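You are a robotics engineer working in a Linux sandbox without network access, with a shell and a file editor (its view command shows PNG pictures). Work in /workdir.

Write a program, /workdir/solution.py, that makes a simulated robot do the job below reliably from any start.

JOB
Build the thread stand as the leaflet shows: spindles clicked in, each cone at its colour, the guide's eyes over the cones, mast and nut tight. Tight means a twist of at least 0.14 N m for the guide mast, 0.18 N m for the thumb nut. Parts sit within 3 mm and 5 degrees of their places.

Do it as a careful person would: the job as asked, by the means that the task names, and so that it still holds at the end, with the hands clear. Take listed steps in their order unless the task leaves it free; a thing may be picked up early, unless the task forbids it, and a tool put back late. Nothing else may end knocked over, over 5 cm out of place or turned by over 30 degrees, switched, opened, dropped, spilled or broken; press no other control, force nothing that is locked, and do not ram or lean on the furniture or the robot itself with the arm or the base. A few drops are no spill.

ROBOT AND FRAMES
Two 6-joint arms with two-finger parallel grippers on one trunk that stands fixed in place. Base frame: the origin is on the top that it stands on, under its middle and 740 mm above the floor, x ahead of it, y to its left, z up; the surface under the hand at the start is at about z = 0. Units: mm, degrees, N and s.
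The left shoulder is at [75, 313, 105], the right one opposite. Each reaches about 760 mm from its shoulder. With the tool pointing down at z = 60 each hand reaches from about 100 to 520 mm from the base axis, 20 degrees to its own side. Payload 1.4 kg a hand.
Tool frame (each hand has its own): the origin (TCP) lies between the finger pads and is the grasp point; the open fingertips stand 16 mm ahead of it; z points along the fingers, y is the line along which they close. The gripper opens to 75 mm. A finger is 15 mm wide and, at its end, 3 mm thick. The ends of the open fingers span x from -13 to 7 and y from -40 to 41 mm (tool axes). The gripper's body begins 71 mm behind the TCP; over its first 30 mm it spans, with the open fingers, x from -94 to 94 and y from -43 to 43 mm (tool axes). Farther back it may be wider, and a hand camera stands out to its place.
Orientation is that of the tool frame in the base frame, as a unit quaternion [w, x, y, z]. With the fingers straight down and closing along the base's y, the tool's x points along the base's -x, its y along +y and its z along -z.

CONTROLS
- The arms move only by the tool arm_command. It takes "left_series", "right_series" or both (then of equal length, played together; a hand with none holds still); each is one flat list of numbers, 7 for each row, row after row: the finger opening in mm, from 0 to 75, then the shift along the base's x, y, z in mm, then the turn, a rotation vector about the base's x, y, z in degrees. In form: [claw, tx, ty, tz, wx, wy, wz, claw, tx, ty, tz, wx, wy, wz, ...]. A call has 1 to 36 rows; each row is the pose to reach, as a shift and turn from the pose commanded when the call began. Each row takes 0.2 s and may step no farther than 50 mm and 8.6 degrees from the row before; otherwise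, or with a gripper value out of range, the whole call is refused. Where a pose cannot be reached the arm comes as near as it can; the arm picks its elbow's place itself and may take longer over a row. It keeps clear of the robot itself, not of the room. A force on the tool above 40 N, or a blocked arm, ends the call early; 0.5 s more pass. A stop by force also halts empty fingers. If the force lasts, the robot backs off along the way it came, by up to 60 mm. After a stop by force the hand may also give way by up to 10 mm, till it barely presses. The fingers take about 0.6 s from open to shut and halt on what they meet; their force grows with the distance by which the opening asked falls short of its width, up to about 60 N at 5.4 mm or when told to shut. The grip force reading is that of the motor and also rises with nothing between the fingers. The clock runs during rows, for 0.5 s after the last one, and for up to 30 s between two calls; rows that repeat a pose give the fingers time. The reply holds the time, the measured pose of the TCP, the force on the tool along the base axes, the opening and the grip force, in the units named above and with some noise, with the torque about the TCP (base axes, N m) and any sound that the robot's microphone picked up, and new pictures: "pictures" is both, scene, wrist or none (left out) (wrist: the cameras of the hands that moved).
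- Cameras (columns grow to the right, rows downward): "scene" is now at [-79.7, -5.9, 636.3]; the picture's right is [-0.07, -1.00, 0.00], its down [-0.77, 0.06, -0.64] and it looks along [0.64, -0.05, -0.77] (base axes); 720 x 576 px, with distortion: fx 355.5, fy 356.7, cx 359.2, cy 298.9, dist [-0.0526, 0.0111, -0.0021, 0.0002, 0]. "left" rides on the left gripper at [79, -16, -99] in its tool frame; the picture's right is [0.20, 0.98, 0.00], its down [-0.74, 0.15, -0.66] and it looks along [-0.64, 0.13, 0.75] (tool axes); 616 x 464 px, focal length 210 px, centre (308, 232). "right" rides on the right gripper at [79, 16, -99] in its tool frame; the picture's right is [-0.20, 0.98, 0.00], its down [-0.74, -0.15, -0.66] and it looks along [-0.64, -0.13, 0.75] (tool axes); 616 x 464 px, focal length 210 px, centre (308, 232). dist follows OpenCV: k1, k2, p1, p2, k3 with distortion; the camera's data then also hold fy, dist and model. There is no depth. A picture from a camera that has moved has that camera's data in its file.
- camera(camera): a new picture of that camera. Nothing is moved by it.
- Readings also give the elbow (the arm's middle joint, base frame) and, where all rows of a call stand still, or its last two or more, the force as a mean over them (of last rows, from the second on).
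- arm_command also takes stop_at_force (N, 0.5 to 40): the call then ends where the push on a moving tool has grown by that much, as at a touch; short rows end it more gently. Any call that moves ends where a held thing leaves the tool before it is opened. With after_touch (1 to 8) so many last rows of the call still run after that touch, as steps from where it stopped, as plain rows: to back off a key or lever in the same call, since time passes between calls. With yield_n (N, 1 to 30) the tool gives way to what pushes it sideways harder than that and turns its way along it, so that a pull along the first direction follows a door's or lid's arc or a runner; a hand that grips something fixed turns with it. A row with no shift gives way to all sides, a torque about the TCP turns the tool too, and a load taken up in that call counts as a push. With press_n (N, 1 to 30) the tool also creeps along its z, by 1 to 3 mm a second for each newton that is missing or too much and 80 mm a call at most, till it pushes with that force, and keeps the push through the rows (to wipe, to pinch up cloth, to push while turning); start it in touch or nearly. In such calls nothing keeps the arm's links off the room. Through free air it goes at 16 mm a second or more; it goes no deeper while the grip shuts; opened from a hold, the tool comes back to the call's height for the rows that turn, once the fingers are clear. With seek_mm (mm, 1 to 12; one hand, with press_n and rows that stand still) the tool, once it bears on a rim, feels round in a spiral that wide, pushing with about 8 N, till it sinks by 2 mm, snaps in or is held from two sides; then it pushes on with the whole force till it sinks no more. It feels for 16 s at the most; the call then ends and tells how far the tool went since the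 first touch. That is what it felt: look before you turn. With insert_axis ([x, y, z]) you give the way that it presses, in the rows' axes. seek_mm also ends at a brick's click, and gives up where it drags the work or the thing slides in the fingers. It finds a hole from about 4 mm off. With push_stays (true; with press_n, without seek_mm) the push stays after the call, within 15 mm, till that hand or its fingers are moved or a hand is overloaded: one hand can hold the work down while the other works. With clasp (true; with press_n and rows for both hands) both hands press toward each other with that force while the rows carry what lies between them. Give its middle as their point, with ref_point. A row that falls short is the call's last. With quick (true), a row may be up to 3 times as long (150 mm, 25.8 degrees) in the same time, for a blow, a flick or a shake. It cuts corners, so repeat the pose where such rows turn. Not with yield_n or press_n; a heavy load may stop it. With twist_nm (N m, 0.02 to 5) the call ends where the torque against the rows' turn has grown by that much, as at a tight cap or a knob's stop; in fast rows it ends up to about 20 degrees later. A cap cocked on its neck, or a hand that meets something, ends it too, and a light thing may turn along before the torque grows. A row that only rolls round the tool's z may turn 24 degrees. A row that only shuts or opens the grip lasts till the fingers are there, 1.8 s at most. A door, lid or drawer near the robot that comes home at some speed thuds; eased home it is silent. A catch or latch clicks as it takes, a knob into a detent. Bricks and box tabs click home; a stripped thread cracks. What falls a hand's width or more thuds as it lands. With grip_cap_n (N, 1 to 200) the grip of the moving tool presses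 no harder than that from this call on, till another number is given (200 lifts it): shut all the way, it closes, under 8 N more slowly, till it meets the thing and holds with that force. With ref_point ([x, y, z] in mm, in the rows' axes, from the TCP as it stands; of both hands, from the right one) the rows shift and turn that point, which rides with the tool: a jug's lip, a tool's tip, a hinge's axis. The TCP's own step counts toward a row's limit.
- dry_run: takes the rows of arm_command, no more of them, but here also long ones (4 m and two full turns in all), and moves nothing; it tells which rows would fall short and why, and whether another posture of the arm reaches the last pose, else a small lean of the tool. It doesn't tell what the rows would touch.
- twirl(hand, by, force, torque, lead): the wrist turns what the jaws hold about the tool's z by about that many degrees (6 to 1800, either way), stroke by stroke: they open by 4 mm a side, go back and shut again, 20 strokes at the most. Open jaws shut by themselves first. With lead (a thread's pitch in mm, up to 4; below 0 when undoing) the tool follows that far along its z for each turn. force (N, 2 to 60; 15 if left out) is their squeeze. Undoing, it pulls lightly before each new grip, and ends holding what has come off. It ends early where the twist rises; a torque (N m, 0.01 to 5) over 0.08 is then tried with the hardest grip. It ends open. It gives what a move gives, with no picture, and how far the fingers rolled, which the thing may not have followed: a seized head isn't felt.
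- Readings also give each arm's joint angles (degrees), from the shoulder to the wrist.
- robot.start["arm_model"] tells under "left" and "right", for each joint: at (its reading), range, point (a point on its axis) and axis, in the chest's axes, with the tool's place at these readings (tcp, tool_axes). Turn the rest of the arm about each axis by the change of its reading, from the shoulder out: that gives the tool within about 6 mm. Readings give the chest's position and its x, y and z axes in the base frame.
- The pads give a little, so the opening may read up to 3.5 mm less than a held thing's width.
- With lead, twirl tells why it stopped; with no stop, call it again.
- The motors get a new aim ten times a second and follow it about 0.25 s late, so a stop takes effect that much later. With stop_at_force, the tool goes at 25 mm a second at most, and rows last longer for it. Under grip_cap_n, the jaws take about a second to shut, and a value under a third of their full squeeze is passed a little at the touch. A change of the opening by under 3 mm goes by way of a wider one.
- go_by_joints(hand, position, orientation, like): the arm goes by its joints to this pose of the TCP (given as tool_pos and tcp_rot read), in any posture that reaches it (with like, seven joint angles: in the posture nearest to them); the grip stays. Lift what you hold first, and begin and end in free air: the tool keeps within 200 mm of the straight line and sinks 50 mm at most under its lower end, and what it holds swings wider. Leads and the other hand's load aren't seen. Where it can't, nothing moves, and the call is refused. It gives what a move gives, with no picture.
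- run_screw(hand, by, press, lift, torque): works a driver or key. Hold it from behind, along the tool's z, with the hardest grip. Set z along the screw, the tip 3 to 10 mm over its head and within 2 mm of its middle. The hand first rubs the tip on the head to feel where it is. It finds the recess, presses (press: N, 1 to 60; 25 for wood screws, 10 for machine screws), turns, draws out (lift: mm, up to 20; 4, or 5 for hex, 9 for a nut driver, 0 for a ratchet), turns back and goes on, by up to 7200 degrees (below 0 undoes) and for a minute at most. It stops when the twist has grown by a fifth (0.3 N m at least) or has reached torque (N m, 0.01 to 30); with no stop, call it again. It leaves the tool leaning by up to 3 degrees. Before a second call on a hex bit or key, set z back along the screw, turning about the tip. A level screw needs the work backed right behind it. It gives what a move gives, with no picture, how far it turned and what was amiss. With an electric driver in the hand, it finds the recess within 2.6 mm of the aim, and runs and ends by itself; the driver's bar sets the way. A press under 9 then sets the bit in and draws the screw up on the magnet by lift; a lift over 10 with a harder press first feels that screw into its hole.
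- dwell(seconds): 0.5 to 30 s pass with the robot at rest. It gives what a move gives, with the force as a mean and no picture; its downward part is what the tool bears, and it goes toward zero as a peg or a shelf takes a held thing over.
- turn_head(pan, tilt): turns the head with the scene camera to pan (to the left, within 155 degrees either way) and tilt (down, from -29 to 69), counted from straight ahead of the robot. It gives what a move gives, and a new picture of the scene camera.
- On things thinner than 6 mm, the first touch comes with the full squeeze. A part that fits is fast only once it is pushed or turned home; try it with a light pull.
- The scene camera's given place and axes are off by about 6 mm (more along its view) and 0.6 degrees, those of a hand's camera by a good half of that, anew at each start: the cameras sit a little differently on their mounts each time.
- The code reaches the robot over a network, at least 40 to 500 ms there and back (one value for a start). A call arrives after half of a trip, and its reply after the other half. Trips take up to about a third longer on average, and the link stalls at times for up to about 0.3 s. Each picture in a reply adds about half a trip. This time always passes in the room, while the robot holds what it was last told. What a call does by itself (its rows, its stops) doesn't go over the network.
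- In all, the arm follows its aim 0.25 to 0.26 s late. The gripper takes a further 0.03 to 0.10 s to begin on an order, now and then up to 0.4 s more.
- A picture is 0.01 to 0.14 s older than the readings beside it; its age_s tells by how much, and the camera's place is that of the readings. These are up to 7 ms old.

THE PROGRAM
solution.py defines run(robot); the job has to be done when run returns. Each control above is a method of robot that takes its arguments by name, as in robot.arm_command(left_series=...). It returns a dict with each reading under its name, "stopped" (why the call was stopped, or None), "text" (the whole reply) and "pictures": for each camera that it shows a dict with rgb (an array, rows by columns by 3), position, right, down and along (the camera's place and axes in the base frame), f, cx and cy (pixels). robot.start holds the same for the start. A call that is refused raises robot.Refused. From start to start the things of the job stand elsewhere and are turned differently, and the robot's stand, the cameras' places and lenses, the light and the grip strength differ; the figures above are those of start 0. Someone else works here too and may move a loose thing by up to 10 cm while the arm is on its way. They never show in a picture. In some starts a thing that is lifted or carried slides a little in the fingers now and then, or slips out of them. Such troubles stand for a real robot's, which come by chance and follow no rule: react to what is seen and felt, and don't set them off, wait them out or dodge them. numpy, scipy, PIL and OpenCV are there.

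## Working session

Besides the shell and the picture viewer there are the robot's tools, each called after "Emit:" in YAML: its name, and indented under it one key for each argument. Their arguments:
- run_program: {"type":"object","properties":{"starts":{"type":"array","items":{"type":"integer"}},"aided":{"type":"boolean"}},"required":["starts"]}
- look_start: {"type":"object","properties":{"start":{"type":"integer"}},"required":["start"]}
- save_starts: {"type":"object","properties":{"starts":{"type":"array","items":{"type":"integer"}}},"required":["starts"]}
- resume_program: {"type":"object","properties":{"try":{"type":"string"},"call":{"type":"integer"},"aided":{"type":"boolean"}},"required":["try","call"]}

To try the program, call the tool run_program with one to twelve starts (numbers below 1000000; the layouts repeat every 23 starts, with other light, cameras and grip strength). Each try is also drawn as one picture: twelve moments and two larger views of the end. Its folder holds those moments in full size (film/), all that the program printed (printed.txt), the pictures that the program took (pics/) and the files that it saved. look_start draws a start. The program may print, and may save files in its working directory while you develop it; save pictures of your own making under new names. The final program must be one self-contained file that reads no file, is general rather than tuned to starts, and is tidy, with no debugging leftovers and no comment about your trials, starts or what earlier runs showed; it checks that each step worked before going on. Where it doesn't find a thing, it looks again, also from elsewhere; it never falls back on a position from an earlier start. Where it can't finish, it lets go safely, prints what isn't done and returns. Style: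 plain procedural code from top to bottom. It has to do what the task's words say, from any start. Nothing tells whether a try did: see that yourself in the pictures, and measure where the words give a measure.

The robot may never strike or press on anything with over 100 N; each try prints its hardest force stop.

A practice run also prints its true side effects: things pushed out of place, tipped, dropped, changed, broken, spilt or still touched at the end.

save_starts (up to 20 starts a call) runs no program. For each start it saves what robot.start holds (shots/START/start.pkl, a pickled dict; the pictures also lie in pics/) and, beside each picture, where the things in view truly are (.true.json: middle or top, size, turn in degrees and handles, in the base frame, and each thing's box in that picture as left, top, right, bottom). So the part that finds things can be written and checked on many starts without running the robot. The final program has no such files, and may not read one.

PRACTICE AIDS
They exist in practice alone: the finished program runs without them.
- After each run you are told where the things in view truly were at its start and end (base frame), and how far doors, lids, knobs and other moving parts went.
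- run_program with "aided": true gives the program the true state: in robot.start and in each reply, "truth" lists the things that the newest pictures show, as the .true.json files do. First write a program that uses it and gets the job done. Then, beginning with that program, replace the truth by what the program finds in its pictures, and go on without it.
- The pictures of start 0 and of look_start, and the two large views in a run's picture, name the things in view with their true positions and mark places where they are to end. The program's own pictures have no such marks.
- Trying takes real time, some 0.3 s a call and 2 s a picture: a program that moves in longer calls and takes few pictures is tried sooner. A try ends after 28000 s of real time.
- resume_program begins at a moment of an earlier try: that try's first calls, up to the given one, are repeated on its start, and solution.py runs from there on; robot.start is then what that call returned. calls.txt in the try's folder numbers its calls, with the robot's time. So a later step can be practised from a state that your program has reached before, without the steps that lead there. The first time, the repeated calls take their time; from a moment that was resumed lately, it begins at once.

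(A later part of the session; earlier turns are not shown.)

Emit:
run_program:
  starts: [0,19,9,13]

```text
start 0: the program ran to its end; ended at 1749 s after 789 calls; force stops 0; side effects: none; picture: runs/014_start0/film.png
truly, at the start (base frame, mm): felt pad middle [177.0, 162.0, 5.0], turned -60.0 degrees; cone adapter middle [363.0, 368.0, 17.0], turned -119.0 degrees; red overlock cone middle [565.0, -216.0, 53.0], turned 169.0 degrees; felt pad middle [279.0, 229.0, 5.0], turned -56.0 degrees; cone adapter middle [436.0, 359.0, 17.0], turned 91.0 degrees; blue overlock cone middle [396.0, -340.0, 53.0], turned -42.0 degrees; felt pad middle [514.0, 158.0, 5.0], turned 83.0 degrees; cone adapter middle [521.0, 513.0, 17.0], turned -22.0 degrees; yellow overlock cone middle [535.0, -307.0, 53.0], turned 134.0 degrees; felt pad middle [399.0, 257.0, 5.0], turned 137.0 degrees; cone adapter middle [347.0, 444.0, 17.0], turned 1.0 degrees; green overlock cone middle [444.0, -235.0, 53.0], turned 74.0 degrees; thread guide middle [202.0, -180.0, 8.0], turned -75.0 degrees; spindle middle [501.0, 382.0, 62.0], turned -91.0 degrees; spindle middle [500.0, 338.0, 62.0], turned -91.0 degrees; spindle middle [499.0, 294.0, 62.0], turned -91.0 degrees
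truly, at the end (base frame, mm): felt pad middle [411.0, -5.0, 22.0], turned -31.0 degrees; red overlock cone middle [410.0, 106.0, 80.0], turned 154.0 degrees; felt pad middle [299.0, -6.0, 22.0], turned -71.0 degrees; blue overlock cone middle [411.0, -7.0, 80.0], turned 33.0 degrees; felt pad middle [298.0, 107.0, 22.0], turned 67.0 degrees; yellow overlock cone middle [297.0, 105.0, 80.0], turned 134.0 degrees; felt pad middle [411.0, 106.0, 22.0], turned 62.0 degrees; green overlock cone middle [297.0, -6.0, 80.0], turned 105.0 degrees; thread guide middle [354.0, 50.0, 190.0], turned 0.0 degrees; guide mast middle [354.0, 50.0, 113.0], turned 149.0 degrees; thumb nut middle [354.0, 50.0, 210.0], turned 53.0 degrees
calls 790 cpu 84 real 3270

start 19: the program ran to its end; ended at 1504 s after 824 calls; force stops 0; side effects: none; picture: runs/014_start19/film.png
truly, at the start (base frame, mm): felt pad middle [463.0, 312.0, 5.0], turned -92.0 degrees; cone adapter middle [158.0, 316.0, 17.0], turned 35.0 degrees; red overlock cone middle [404.0, -139.0, 53.0], turned -107.0 degrees; felt pad middle [519.0, 656.0, 5.0], turned -8.0 degrees; cone adapter middle [272.0, 387.0, 17.0], turned -59.0 degrees; blue overlock cone middle [316.0, -220.0, 53.0], turned 46.0 degrees; felt pad middle [281.0, 470.0, 5.0], turned 139.0 degrees; cone adapter middle [360.0, 472.0, 17.0], turned 100.0 degrees; yellow overlock cone middle [501.0, -251.0, 53.0], turned 152.0 degrees; felt pad middle [172.0, 420.0, 5.0], turned -115.0 degrees; cone adapter middle [509.0, 477.0, 17.0], turned -92.0 degrees; green overlock cone middle [399.0, -43.0, 53.0], turned -110.0 degrees; thread guide middle [230.0, -16.0, 8.0], turned 34.0 degrees; spindle middle [429.0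, 540.0, 62.0], turned -86.0 degrees; spindle middle [433.0, 496.0, 62.0], turned -86.0 degrees; spindle middle [436.0, 453.0, 62.0], turned -86.0 degrees
truly, at the end (base frame, mm): felt pad middle [250.0, 260.0, 22.0], turned -109.0 degrees; cone adapter middle [158.0, 316.0, 17.0], turned 35.0 degrees; red overlock cone middle [360.0, 257.0, 80.0], turned -138.0 degrees; felt pad middle [248.0, 147.0, 22.0], turned -8.0 degrees; blue overlock cone middle [358.0, 144.0, 80.0], turned 105.0 degrees; felt pad middle [360.0, 145.0, 22.0], turned 94.0 degrees; yellow overlock cone middle [246.0, 260.0, 80.0], turned -164.0 degrees; felt pad middle [362.0, 257.0, 22.0], turned 176.0 degrees; green overlock cone middle [246.0, 147.0, 80.0], turned -80.0 degrees; thread guide middle [305.0, 202.0, 190.0], turned 90.0 degrees; guide mast middle [305.0, 202.0, 113.0], turned -128.0 degrees; thumb nut middle [305.0, 202.0, 210.0], turned 32.0 degrees
the adapter is not where it was
the fingers missed the adapter
the fingers missed the adapter
the fingers missed the adapter
the fingers missed the adapter
calls 825 cpu 83 real 2828

start 9: the program ran to its end; ended at 87 s after 33 calls; force stops 0; side effects: none; picture: runs/014_start9/film.png
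truly, at the start (base frame, mm): felt pad middle [136.0, -2.0, 5.0], turned -9.0 degrees; cone adapter middle [504.0, 36.0, 17.0], turned 161.0 degrees; red overlock cone middle [438.0, -294.0, 53.0], turned -98.0 degrees; felt pad middle [150.0, 177.0, 5.0], turned 105.0 degrees; cone adapter middle [583.0, 329.0, 17.0], turned -153.0 degrees; blue overlock cone middle [373.0, -412.0, 53.0], turned -127.0 degrees; felt pad middle [572.0, 210.0, 5.0], turned -151.0 degrees; cone adapter middle [346.0, 319.0, 17.0], turned 104.0 degrees; yellow overlock cone middle [467.0, -431.0, 53.0], turned -33.0 degrees; felt pad middle [351.0, 427.0, 5.0], turned -33.0 degrees; cone adapter middle [372.0, 103.0, 17.0], turned 125.0 degrees; green overlock cone middle [524.0, -235.0, 53.0], turned 95.0 degrees; thread guide middle [265.0, -263.0, 8.0], turned -46.0 degrees; spindle middle [423.0, 311.0, 62.0], turned -65.0 degrees; spindle middle [442.0, 271.0, 62.0], turned -65.0 degrees; spindle middle [460.0, 231.0, 62.0], turned -65.0 degrees
truly, at the end (base frame, mm): felt pad middle [136.0, -2.0, 5.0], turned -9.0 degrees; cone adapter middle [504.0, 36.0, 17.0], turned 161.0 degrees; red overlock cone middle [438.0, -294.0, 53.0], turned -98.0 degrees; felt pad middle [150.0, 177.0, 5.0], turned 105.0 degrees; cone adapter middle [583.0, 329.0, 17.0], turned -153.0 degrees; blue overlock cone middle [373.0, -412.0, 53.0], turned -127.0 degrees; felt pad middle [572.0, 210.0, 5.0], turned -151.0 degrees; cone adapter middle [346.0, 319.0, 17.0], turned 104.0 degrees; yellow overlock cone middle [467.0, -431.0, 53.0], turned -33.0 degrees; felt pad middle [351.0, 427.0, 5.0], turned -33.0 degrees; cone adapter middle [372.0, 103.0, 17.0], turned 125.0 degrees; green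 overlock cone middle [524.0, -235.0, 53.0], turned 95.0 degrees; thread guide middle [265.0, -263.0, 8.0], turned -46.0 degrees; spindle middle [423.0, 311.0, 62.0], turned -65.0 degrees; spindle middle [442.0, 271.0, 62.0], turned -65.0 degrees; spindle middle [460.0, 231.0, 62.0], turned -65.0 degrees
[hand])
    ~~~~~~^^^^^^^^^^^^^^^^^^^^
  File "solution.py", line 1136, in travel
    follow(hand, paced(hand, best[1], 1.0), learn=False)
    ~~~~~~^^^^^^^^^^^^^^^^^^^^^^^^^^^^^^^^^^^^^^^^^^^^^^
  File "solution.py", line 1082, in follow
    play(hand, commands + [commands[-1]] * 2 + [rest])
    ~~~~^^^^^^^^^^^^^^^^^^^^^^^^^^^^^^^^^^^^^^^^^^^^^^
  File "solution.py", line 1046, in play
    raise Trouble(f"the {hand} arm was stopped: {reply['stopped']}")
<run_path>.Trouble: the left arm was stopped: stopped in row 29 (left hand): the arm was blocked; the commanded pose is now the measured one

calls 34 cpu 13 real 119

start 13: the program ran to its end; ended at 1540 s after 838 calls; force stops 0; side effects: none; picture: runs/014_start13/film.png
truly, at the start (base frame, mm): felt pad middle [450.0, 280.0, 5.0], turned 95.0 degrees; cone adapter middle [207.0, 759.0, 17.0], turned -46.0 degrees; red overlock cone middle [492.0, 8.0, 53.0], turned 65.0 degrees; felt pad middle [193.0, 610.0, 5.0], turned 73.0 degrees; cone adapter middle [95.0, 504.0, 17.0], turned -11.0 degrees; blue overlock cone middle [275.0, -50.0, 53.0], turned -90.0 degrees; felt pad middle [469.0, 362.0, 5.0], turned -1.0 degrees; cone adapter middle [182.0, 445.0, 17.0], turned 56.0 degrees; yellow overlock cone middle [310.0, -145.0, 53.0], turned -102.0 degrees; felt pad middle [287.0, 696.0, 5.0], turned -30.0 degrees; cone adapter middle [481.0, 553.0, 17.0], turned -16.0 degrees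; green overlock cone middle [374.0, 81.0, 53.0], turned -117.0 degrees; thread guide middle [232.0, 90.0, 8.0], turned -99.0 degrees; spindle middle [401.0, 644.0, 62.0], turned -90.0 degrees; spindle middle [401.0, 600.0, 62.0], turned -90.0 degrees; spindle middle [400.0, 556.0, 62.0], turned -90.0 degrees
truly, at the end (base frame, mm): felt pad middle [198.0, 356.0, 22.0], turned 110.0 degrees; red overlock cone middle [308.0, 356.0, 80.0], turned 81.0 degrees; felt pad middle [310.0, 244.0, 22.0], turned -3.0 degrees; blue overlock cone middle [307.0, 244.0, 80.0], turned -61.0 degrees; felt pad middle [198.0, 244.0, 22.0], turned 58.0 degrees; yellow overlock cone middle [196.0, 355.0, 80.0], turned 2.0 degrees; felt pad middle [310.0, 356.0, 22.0], turned -91.0 degrees; green overlock cone middle [197.0, 242.0, 80.0], turned -87.0 degrees; thread guide middle [252.0, 301.0, 139.0], turned -89.0 degrees; guide mast middle [3.0, -94.0, 15.0], turned 67.0 degrees; thumb nut middle [250.0, 305.0, 159.0], turned -171.0 degrees
the mast is not where it was
the mast is not where it was
the mast is not where it was
the mast is not where it was
calls 839 cpu 93 real 2109
```

```bash
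cd /workdir; ls; wc -l src/*.py; ls runs | tail -20; cat dev/build.sh; cat dev/head.py; cat dev/wrap.py
```

```text
__pycache__
dev
pics
runs
shots
solution.py
src
start0
v
  219 src/p1_model.py
  180 src/p2_belief.py
  364 src/p3_vision.py
  170 src/p4_search.py
  250 src/p5_motion.py
   83 src/p6_looking.py
   87 src/p7_planning.py
  212 src/p8_handling.py
   54 src/p9_job.py
 1619 total
006_start0
007_start0
007_start4
008_start12
008_start14
008_start15
008_start2
008_start4
008_start8
008_start9
009_start0
009_start19
010_start0
011_start0
012_start0
013_start0
014_start0
014_start13
014_start19
014_start9
#!/bin/bash
# build.sh [extra files...] : development build with the logging wrapper
cd /workdir; cat dev/head.py src/p*.py "$@" dev/wrap.py > solution.py; python3 -m py_compile solution.py && wc -l solution.py
import os as _os; _os.environ["OMP_NUM_THREADS"]=_os.environ["OPENBLAS_NUM_THREADS"]="1"


# ---- development wrapper (not part of the final program)
import pickle as _pickle, time as _time, os as _os, traceback as _tb, sys as _sys
np.set_printoptions(suppress=True, linewidth=170, precision=2)
cv2.setNumThreads(1)
_LOG = []
_NOTES = []
def dbg(*a):
    line = f"[{len(_LOG) - 1}] " + " ".join(f"{x:.2f}" if isinstance(x, float) else str(x) for x in a)
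    _NOTES.append(line)
    if _os.environ.get("ECHO"): print(line)
    elif not _os.environ.get("REPLAY"): open("dbg.txt", "a").write(line + "\n")
_STATE = ("BELIEF", "PARTS", "ARMS", "WOOD", "RACK_HOLES", "BOXES", "JOB")
def keep_state(tag=""):
    dbg("STATE", tag)
    if not _os.environ.get("REPLAY"):
        _pickle.dump({k: globals()[k] for k in _STATE if k in globals()}, open(f"state_{len(_LOG) - 1}.pkl", "wb"))
        _pickle.dump(_LOG, open("log.pkl", "wb"))
def load_state(blob):
    for k, v in _pickle.loads(blob).items():
        globals()[k].clear()
        (globals()[k].extend if isinstance(v, list) else globals()[k].update)(v)
def _lite(r):
    r = dict(r)
    r["pictures"] = {c: {k: v for k, v in p.items() if k != "rgb"} for c, p in (r.get("pictures") or {}).items()}
    return r
class _Logged:
    def __init__(self, robot):
        self.robot, self.start, self.Refused = robot, robot.start, robot.Refused
        _LOG.append(dict(name="start", args={}, r=_lite(robot.start)))
    def __getattr__(self, name):
        def call(**k):
            t = _time.time()
            f, who = _sys._getframe(1), []
            while f and f.f_code.co_name != "run": who.append(f.f_code.co_name); f = f.f_back
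            e = dict(name=name, args=k, who=who[::-1], cpu=_time.process_time(), cmd={h: a.get("command") for h, a in ARMS.items()}, band={h: np.copy(a.get("band")) for h, a in ARMS.items()})
            try: r = getattr(self.robot, name)(**k)
            except self.Refused as x:
                _LOG.append(dict(e, r=None, refused=str(x))); dbg("REFUSED", name, str(x)[:200]); raise
            _LOG.append(dict(e, r=_lite(r), dt=_time.time() - t))
            if r.get("stopped"): dbg("STOPPED", r["stopped"])
            for line in r["text"].split("\n"):
                if not line.startswith(("clock", "left_", "right_", "chest", "head pan", "left joints", "right joints")) and name != "camera" and line.strip(): dbg("TEXT", line[:200])
            return r
        return call
_run = run
def run(robot):
    t = _time.time()
    try: _run(_Logged(robot))
    except Exception:
        dbg(_tb.format_exc()); print(_tb.format_exc()[-600:])
    finally:
        keep_state("end"); print("calls", len(_LOG), "cpu", round(_time.process_time()), "real", round(_time.time() - t))
def resume(robot, path):
    load_state(open(path, "rb").read()); ROBOT["robot"] = robot; note_reply(robot.start)
```

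```bash
cd /workdir; cat src/p1_model.py src/p2_belief.py
```

```text
"""Builds the thread stand: mast, spindles, felt pads, adapters, cones, guide and thumb nut.

Every part is a known solid whose outline is fitted in the pictures. One Kalman filter holds the
places of the parts together with the errors of the arms and cameras, so each look also calibrates.
Lengths are in mm and angles in radians unless a name says otherwise.
"""
import cv2
import numpy as np
from scipy.spatial.transform import Rotation

# ------------------------------------------------------------------ geometry

DEG = np.pi / 180
UP = np.array([0.0, 0.0, 1.0])
norm = np.linalg.norm


def rot_x(angle):
    c, s = np.cos(angle), np.sin(angle)
    return np.array([[1, 0, 0], [0, c, -s], [0, s, c]])


def rot_y(angle):
    c, s = np.cos(angle), np.sin(angle)
    return np.array([[c, 0, s], [0, 1, 0], [-s, 0, c]])


def rot_z(angle):
    c, s = np.cos(angle), np.sin(angle)
    return np.array([[c, -s, 0], [s, c, 0], [0, 0, 1]])


def turn(vector):
    return cv2.Rodrigues(np.array(vector, float))[0]


def turn_vector(matrix):
    return Rotation.from_matrix(matrix).as_rotvec()


def chain(outer, inner):
    """A pose is (position, rotation matrix); this puts inner into the frame that holds outer."""
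    return outer[0] + outer[1] @ inner[0], outer[1] @ inner[1]


def invert(pose):
    return -pose[0] @ pose[1], pose[1].T


def raised(pose, height):
    return pose[0] + height * UP, pose[1]


def wrap(angle, period=2 * np.pi):
    return (angle + period / 2) % period - period / 2


def heading(matrix):
    return np.arctan2(matrix[1, 0], matrix[0, 0])


def lean(pose):
    return np.arccos(np.clip(pose[1][2, 2], -1, 1))


def ramp(value, low, high):
    return np.clip((value - low) / (high - low), 0, 1)


# ------------------------------------------------------------------ the arms

SIDE = {"left": 1.0, "right": -1.0}
OTHER = {"left": "right", "right": "left"}
SHOULDER = {hand: np.array([60.0, 300 * side, 105.0]) for hand, side in SIDE.items()}
UPPER_ARM = np.array([0.0, 0.0, 264.0])
FOREARM = np.array([-60.0, 0.0, 245.0])
WRIST = np.array([0.0, 0.0, 74.0])
TOOL = np.array([43.9, 0.0, 166.3])
JOINT_LOW = np.array([-145, -85, 26, -88, -88, -118]) * DEG
JOINT_HIGH = np.array([145, 115, 172, 88, 88, 118]) * DEG
CAMERA_AXES = Rotation.from_matrix([[0.2030, -0.7386, -0.6428], [0.9792, 0.1531, 0.1333],
                                    [0.0, -0.6565, 0.7543]]).as_matrix()
MOUNT = {hand: (np.array([78.5, -16.1 * side, -99.5]),
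                np.diag([1, side, 1]) @ CAMERA_AXES @ np.diag([side, 1, 1])) for hand, side in SIDE.items()}


def links(hand, joints):
    """The poses of upper arm, forearm, wrist and tool."""
    swing = rot_z(joints[0])
    upper = SHOULDER[hand] + 20 * swing[:, 0], swing @ rot_y(joints[1])
    fore = chain(upper, (UPPER_ARM, rot_y(joints[2])))
    wrist = chain(fore, (FOREARM, rot_y(joints[3])))
    palm = chain(wrist, (WRIST, rot_x(joints[4]) @ rot_z(joints[5])))
    return upper, fore, wrist, (palm[0] + palm[1] @ TOOL, palm[1])


def forward(hand, joints):
    return links(hand, joints)[3]


def inverse(hand, pose):
    """The joint angles for a tool pose; beyond the reach they lie outside the joints' ranges."""
    palm = pose[0] - pose[1] @ TOOL - SHOULDER[hand]
    swing = np.arctan2(palm[1], palm[0])
    axes = rot_z(-swing) @ pose[1]
    pitch = np.arctan2(axes[0, 2], axes[2, 2]) % (2 * np.pi)
    out = np.hypot(palm[0], palm[1]) - 20 - WRIST[2] * np.sin(pitch)
    high = palm[2] - WRIST[2] * np.cos(pitch)
    first, second = UPPER_ARM[2], np.hypot(FOREARM[0], FOREARM[2])
    bend = np.arccos(min(max((out ** 2 + high ** 2 - first ** 2 - second ** 2) / (2 * first * second), -1), 1))
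    shoulder = np.arctan2(out, high) - np.arctan2(second * np.sin(bend), first + second * np.cos(bend))
    elbow = bend + np.arctan2(-FOREARM[0], FOREARM[2])
    return np.array([swing, shoulder, elbow, pitch - shoulder - elbow,
                     -np.arcsin(min(max(axes[1, 2], -1), 1)), np.arctan2(axes[1, 0], axes[1, 1])])


def joint_margin(joints):
    return min((joints - JOINT_LOW).min(), (JOINT_HIGH - joints).min())


def weight_torques(joints):
    """Roughly what the arm's own weight puts on each joint, in N m."""
    pitch = joints[1] + joints[2] + joints[3]
    wrist = 1.9 * np.sin(pitch)
    elbow = wrist + 5.2 * np.sin(joints[1] + joints[2] - 14 * DEG)
    aside = np.sin(joints[4]) * np.cos(pitch)
    return np.array([0, elbow + 8.4 * np.sin(joints[1]), elbow, wrist, 0.2 * aside + 0.2 * np.tanh(4 * aside), 0])


def balls_along(start, end, radius, spacing):
    count = int(norm(np.subtract(end, start)) / spacing) + 2
    return np.c_[np.linspace(start, end, count), np.full(count, radius)]


FINGER_BALLS = np.vstack([balls_along((back + r, r, z), (6.5 - r, r, z), r, 1.5 * r) for z, back, r in (
    (14, -5, 2), (10, -9, 2.2), (5, -14, 2.8), (-1, -20, 3.5), (-9, -28, 5), (-19, -40, 7), (-32, -60, 9),
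    (-52, -95, 13))] + [balls_along((-84, 29, -60), (-22, 29, -60), 12, 16)])
BODY_BALLS = np.vstack([balls_along((x, -38, -80), (x, 38, -80), 11, 13) for x in (-10, -28, -46, -65, -84)]
                       + [balls_along((x, -30, -65), (x, 30, -65), 8, 12) for x in (-20, -42, -64, -86)]
                       + [balls_along((-48, 0, -105), (-44, 0, -170), 36, 25),
                          balls_along((-15, -4, -116), (75, -15, -108), 5, 9), [[85, -17, -106, 17]]])


def hand_balls(hand, gap):
    """Balls (x, y, z, radius) in the tool's frame: those of the gripper's body and camera, and those of its fingers."""
    finger = FINGER_BALLS + [0, gap / 2, 0, 0]
    return BODY_BALLS * [1, SIDE[hand], 1, 1], np.vstack([finger, finger * [1, -1, 1, 1]])


def placed(pose, balls):
    return np.c_[balls[:, :3] @ pose[1].T + pose[0], balls[:, 3]]


LINK_BALLS = (np.vstack([balls_along((0, 0, 30), (0, 0, 200), 38, 35), [[0, 0, 225, 50], [0, 0, 264, 52]]]),
              np.vstack([balls_along((-60, 0, 40), FOREARM, 38, 35), [[-25, 0, 20, 48]]]),
              np.array([[0, 0, 0, 45], [0, 0, 45, 40], [-62, 0, 74, 42], [-50, 0, 35, 35]], float))


# ------------------------------------------------------------------ the parts

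COLOURS = ("red", "blue", "green", "yellow")
CORNERS = np.array([[1, 1, 0], [1, -1, 0], [-1, -1, 0], [-1, 1, 0]], float)
PLATE_TOP = 17.0
PLATE_HALF = 104.8
HOLE_OFFSET = 56.0
DOT_OFFSET = 89.3
RACK_PITCH = 44.0
RACK_FLOOR = 9.0
RACK_TOP = 24.0


def solid(colour, profile, creases=(), at=(0, 0, 0), axes=np.eye(3)):
    """A turned body. Its profile of (radius, height) runs out along the bottom, up, and in along the top."""
    return dict(colour=colour, profile=np.array(profile, float), creases=creases, pose=(np.array(at, float), axes))


def cone_shape(colour):
    return [solid("grey", [(0, 0), (27.5, 0), (27.2, 8), (0, 8)]),
            solid(colour, [(0, 8), (27, 8), (20, 95), (0, 95)]),
            solid("grey", [(0, 95), (12.8, 95), (11.6, 105), (9, 105), (9, 95)], creases=(3,))]


SHAPES = {
    "plate": [solid("steel", [(0, 0), (4, 0), (4, 13), (0, 13)])],
    "mast": [solid("steel", [(0, 0), (17, 0), (10, 14), (7, 14), (7, 145), (14, 145), (14, 164), (12.5, 165),
                             (2.5, 165), (2.5, 191), (0, 191)])],
    "spindle": [solid("steel", [(0, 0), (4, 0), (4, 12), (6, 12), (6, 101), (5, 104), (2.5, 106), (0, 106)])],
    "pad": [solid("dark", [(6.6, 0), (27.8, 0), (27.8, 10), (6.6, 10), (6.6, 0)], creases=(3,))],
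    "adapter": [solid("dark", [(6.6, 0), (17.5, 0), (17.5, 6), (12.3, 34), (6.6, 34), (6.6, 0)], creases=(4,))],
    "guide": [solid("dark", [(3.3, 0), (15, 0), (15, 16), (3.3, 16), (3.3, 0)], creases=(3,))]
             + [solid("light", [(4, 0), (8, 0), (8, 4), (4, 4), (4, 0)], at=HOLE_OFFSET * corner) for corner in CORNERS]
             + [solid("wire", [(0, 15), (2, 15), (2, 70), (0, 70)], at=(0, 0, 2),
                      axes=rot_z((45 + 90 * k) * DEG) @ rot_y(90 * DEG)) for k in range(4)],
    "nut": [solid("brass", [(0, 0), (8, 0), (8, 12), (15, 12), (15, 22.5), (13.5, 24), (0, 24)])],
    **{colour: cone_shape(colour) for colour in COLOURS},
}


def frusta_of(shape):
    """Rows of (foot x y z, axis x y z, length, foot radius, top radius) that fill a shape."""
    rows = []
    for body in shape:
        place, axes = body["pose"]
        for (r0, z0), (r1, z1) in zip(body["profile"], body["profile"][1:]):
            if z1 > z0:
                rows.append([*(place + z0 * axes[:, 2]), *axes[:, 2], z1 - z0, r0, r1])
    return np.array(rows)


FRUSTA = {kind: frusta_of(shape) for kind, shape in SHAPES.items()}
HEIGHT = {kind: max(body["profile"][:, 1].max() for body in shape if body["colour"] != "wire")
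          for kind, shape in SHAPES.items()}


def frusta_at(kind, pose):
    rows = FRUSTA[kind]
    return np.c_[rows[:, :3] @ pose[1].T + pose[0], rows[:, 3:6] @ pose[1].T, rows[:, 6:]]


# ------------------------------------------------------------------ what is believed

BELIEF = {"mean": np.zeros(0), "cov": np.zeros((0, 0)), "slots": {}}
PARTS = {}
ARMS = {}
ARM_SPREAD = np.r_[np.array([1.0, 1.2, 1.5, 2.5, 3.0, 2.0]) * DEG,        # zero error of each joint
                   np.array([0, 0.04, 0.04, 0.20, 0.6, 0]) * DEG,         # its give for each N m
                   np.array([0.06, 0.03, 0.02, 0.04, 0.06, 0.06]) * DEG,  # its play
                   2, 2, 6, np.full(3, 0.35 * DEG),                       # the camera's seat
                   3, 3, 3, np.array([1.2, 1.2, 0.1]) * DEG]              # the arm's footing
ARM_MEAN = np.r_[np.zeros(6), np.array([0, 0.06, 0.02, 0.35, 1.2, 0]) * DEG,
                 np.array([-0.13, -0.04, 0, -0.03, -0.06, -0.09]) * DEG, np.zeros(12)]
POSTURE_SPREAD = np.array([0.08, 0.1, 0.1, 0.2, 0.2, 0.15]) * DEG


def believe(name, spread, mean=0.0):
    """Starts the unknowns of this name afresh, independent of all others."""
    if name not in BELIEF["slots"]:
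        BELIEF["slots"][name] = len(BELIEF["mean"]) + np.arange(len(spread))
        BELIEF["mean"] = np.pad(BELIEF["mean"], (0, len(spread)))
        BELIEF["cov"] = np.pad(BELIEF["cov"], (0, len(spread)))
    slot = BELIEF["slots"][name]
    BELIEF["mean"][slot] = mean
    BELIEF["cov"][slot] = BELIEF["cov"][:, slot] = 0
    BELIEF["cov"][slot, slot] = np.square(spread)


def doubt(name, spread, keep=1.0):
    slot = BELIEF["slots"][name]
    BELIEF["mean"][slot] *= keep
    BELIEF["cov"][slot] *= keep
    BELIEF["cov"][:, slot] *= keep
    BELIEF["cov"][slot, slot] += np.square(spread)


def value(name):
    return BELIEF["mean"][BELIEF["slots"][name]]


def pose_spread(sideways, height, tilt_deg, yaw_deg):
    return np.array([sideways, sideways, height, tilt_deg * DEG, tilt_deg * DEG, yaw_deg * DEG])


def start_belief():
    BELIEF.update(mean=np.zeros(0), cov=np.zeros((0, 0)), slots={})
    PARTS.clear()
    believe("scene", np.r_[3.5, 3.5, 9, np.full(3, 0.45 * DEG)])
    for hand in SIDE:
        believe(hand, ARM_SPREAD, ARM_MEAN)
        believe(hand + " posture", POSTURE_SPREAD)
        ARMS[hand] = dict(joints=None, slack=np.zeros(6), gap=75.0)


def note_joints(hand, joints):
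    """Takes in a new reading: the play shifts sides, and what held for the last posture fades."""
    arm = ARMS[hand]
    if arm["joints"] is not None:
        change = joints - arm["joints"]
        arm["slack"] = np.clip(arm["slack"] + change / (0.2 * DEG), -1, 1)
        keep = np.exp(-norm(change) / (40 * DEG) - 0.05 * min(norm(change) / DEG, 1))
        doubt(hand + " posture", POSTURE_SPREAD * np.sqrt(1 - keep ** 2), keep)
    arm["joints"] = joints


def note_reply(reply):
    for hand, side in SIDE.items():
        if hand + "_tool_pos" in reply:
            read = np.delete(reply[hand + "_joint angles"], 2) - [0, 0, 0, 0, 90, 0]
            by_joints = forward(hand, read * [-side, 1, 1, 1, -side, -side] * DEG)[1]
            axes = Rotation.from_quat(np.roll(reply[hand + "_tcp_rot"], -1)).as_matrix()
            axes = turn(0.3 * turn_vector(by_joints @ axes.T)) @ axes
            note_joints(hand, inverse(hand, (np.array(reply[hand + "_tool_pos"], float), axes)))
            ARMS[hand].update(gap=reply[hand + "_finger_gap"], force=np.array(reply[hand + "_wrist_force"]),
                              torque=np.array(reply[hand + "_wrist_torque"]))


def joint_error(hand, joints):
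    """How far the links truly stand from what the motors read."""
    errors = value(hand)
    return (errors[:6] + errors[6:12] * weight_torques(joints) + errors[12:18] * ARMS[hand]["slack"]
            + value(hand + " posture"))


def footing(hand):
    error = value(hand)[24:]
    axes = turn(error[3:])
    return SHOULDER[hand] + error[:3] - axes @ SHOULDER[hand], axes


def pose_at(hand, joints):
    """Where the tool truly is when the motors read these angles."""
    return chain(footing(hand), forward(hand, joints + joint_error(hand, joints)))


def joints_for(hand, pose):
    """What the motors read when the tool truly is at this pose."""
    joints = inverse(hand, chain(invert(footing(hand)), pose))
    return joints - joint_error(hand, joints - joint_error(hand, joints))


def tool_pose(hand):
    return pose_at(hand, ARMS[hand]["joints"])


def arm_balls(hand, joints, gap):
    """Balls that fill the upper arm, forearm, wrist, gripper and fingers: five arrays in the base frame."""
    foot = footing(hand)
    poses = [chain(foot, pose) for pose in links(hand, joints + joint_error(hand, joints))]
    return [placed(pose, balls) for pose, balls in zip(poses + poses[3:], LINK_BALLS + hand_balls(hand, gap))]


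def camera_seat(hand):
    error = value(hand)[18:24]
    return chain(MOUNT[hand], (error[:3], turn(error[3:])))


def camera_pose(view):
    name = view["camera"]
    if name == "scene":
        return chain(view["given"], (value(name)[:3], turn(value(name)[3:])))
    return chain(pose_at(name, view["joints"]), camera_seat(name))


def set_part(name, kind, pose, spread, holder=None):
    """Puts a part at a pose in the base frame, or in the frame of the hand or the plate that holds it."""
    PARTS.setdefault(name, {}).update(kind=kind, pose=pose, holder=holder, misses=0)
    believe(name, spread)


def own_pose(name):
    (place, axes), error = PARTS[name]["pose"], value(name)
    return place + error[:3], turn(error[3:]) @ axes


def frame_of(holder):
    if holder is None:
        return np.zeros(3), np.eye(3)
    return tool_pose(holder) if holder in SIDE else part_pose(holder)


def part_pose(name):
    return chain(frame_of(PARTS[name]["holder"]), own_pose(name))


def sensitivity(pose_of, names):
    """How a pose (shift, turn) depends on the unknowns of these parts, arms and cameras."""
    base = pose_of()
    rows = np.zeros((6, len(BELIEF["mean"])))
    names = [name for name in names if name]
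    for name in set(names + [hand + " posture" for hand in names if hand in SIDE]):
        for index in BELIEF["slots"][name]:
            BELIEF["mean"][index] += 1e-4
            place, axes = pose_of()
            BELIEF["mean"][index] -= 1e-4
            change = axes @ base[1].T
            rows[:, index] = np.r_[place - base[0], change[2, 1], change[0, 2], change[1, 0]] / 1e-4
    return rows


def hand_over(name, holder):
    """From now on the part rides with this hand or the plate or, with None, stays where it is."""
    def pose_of():
        return chain(invert(frame_of(holder)), part_pose(name))
    slot = BELIEF["slots"][name]
    mapping = np.eye(len(BELIEF["mean"]))
    mapping[slot] = sensitivity(pose_of, [name, holder, PARTS[name]["holder"]])
    PARTS[name].update(pose=pose_of(), holder=holder)
    BELIEF["mean"][slot] = 0
    BELIEF["cov"] = mapping @ BELIEF["cov"] @ mapping.T


def fuse(rows, information, pull):
    """The Kalman step for a measurement of rows @ unknowns, given in information form."""
    cross = BELIEF["cov"] @ rows.T
    gain = cross @ np.linalg.inv(np.eye(len(rows)) + information @ rows @ cross)
    BELIEF["mean"] += gain @ pull
    cov = BELIEF["cov"] - gain @ information @ cross.T
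    BELIEF["cov"] = (cov + cov.T) / 2
```

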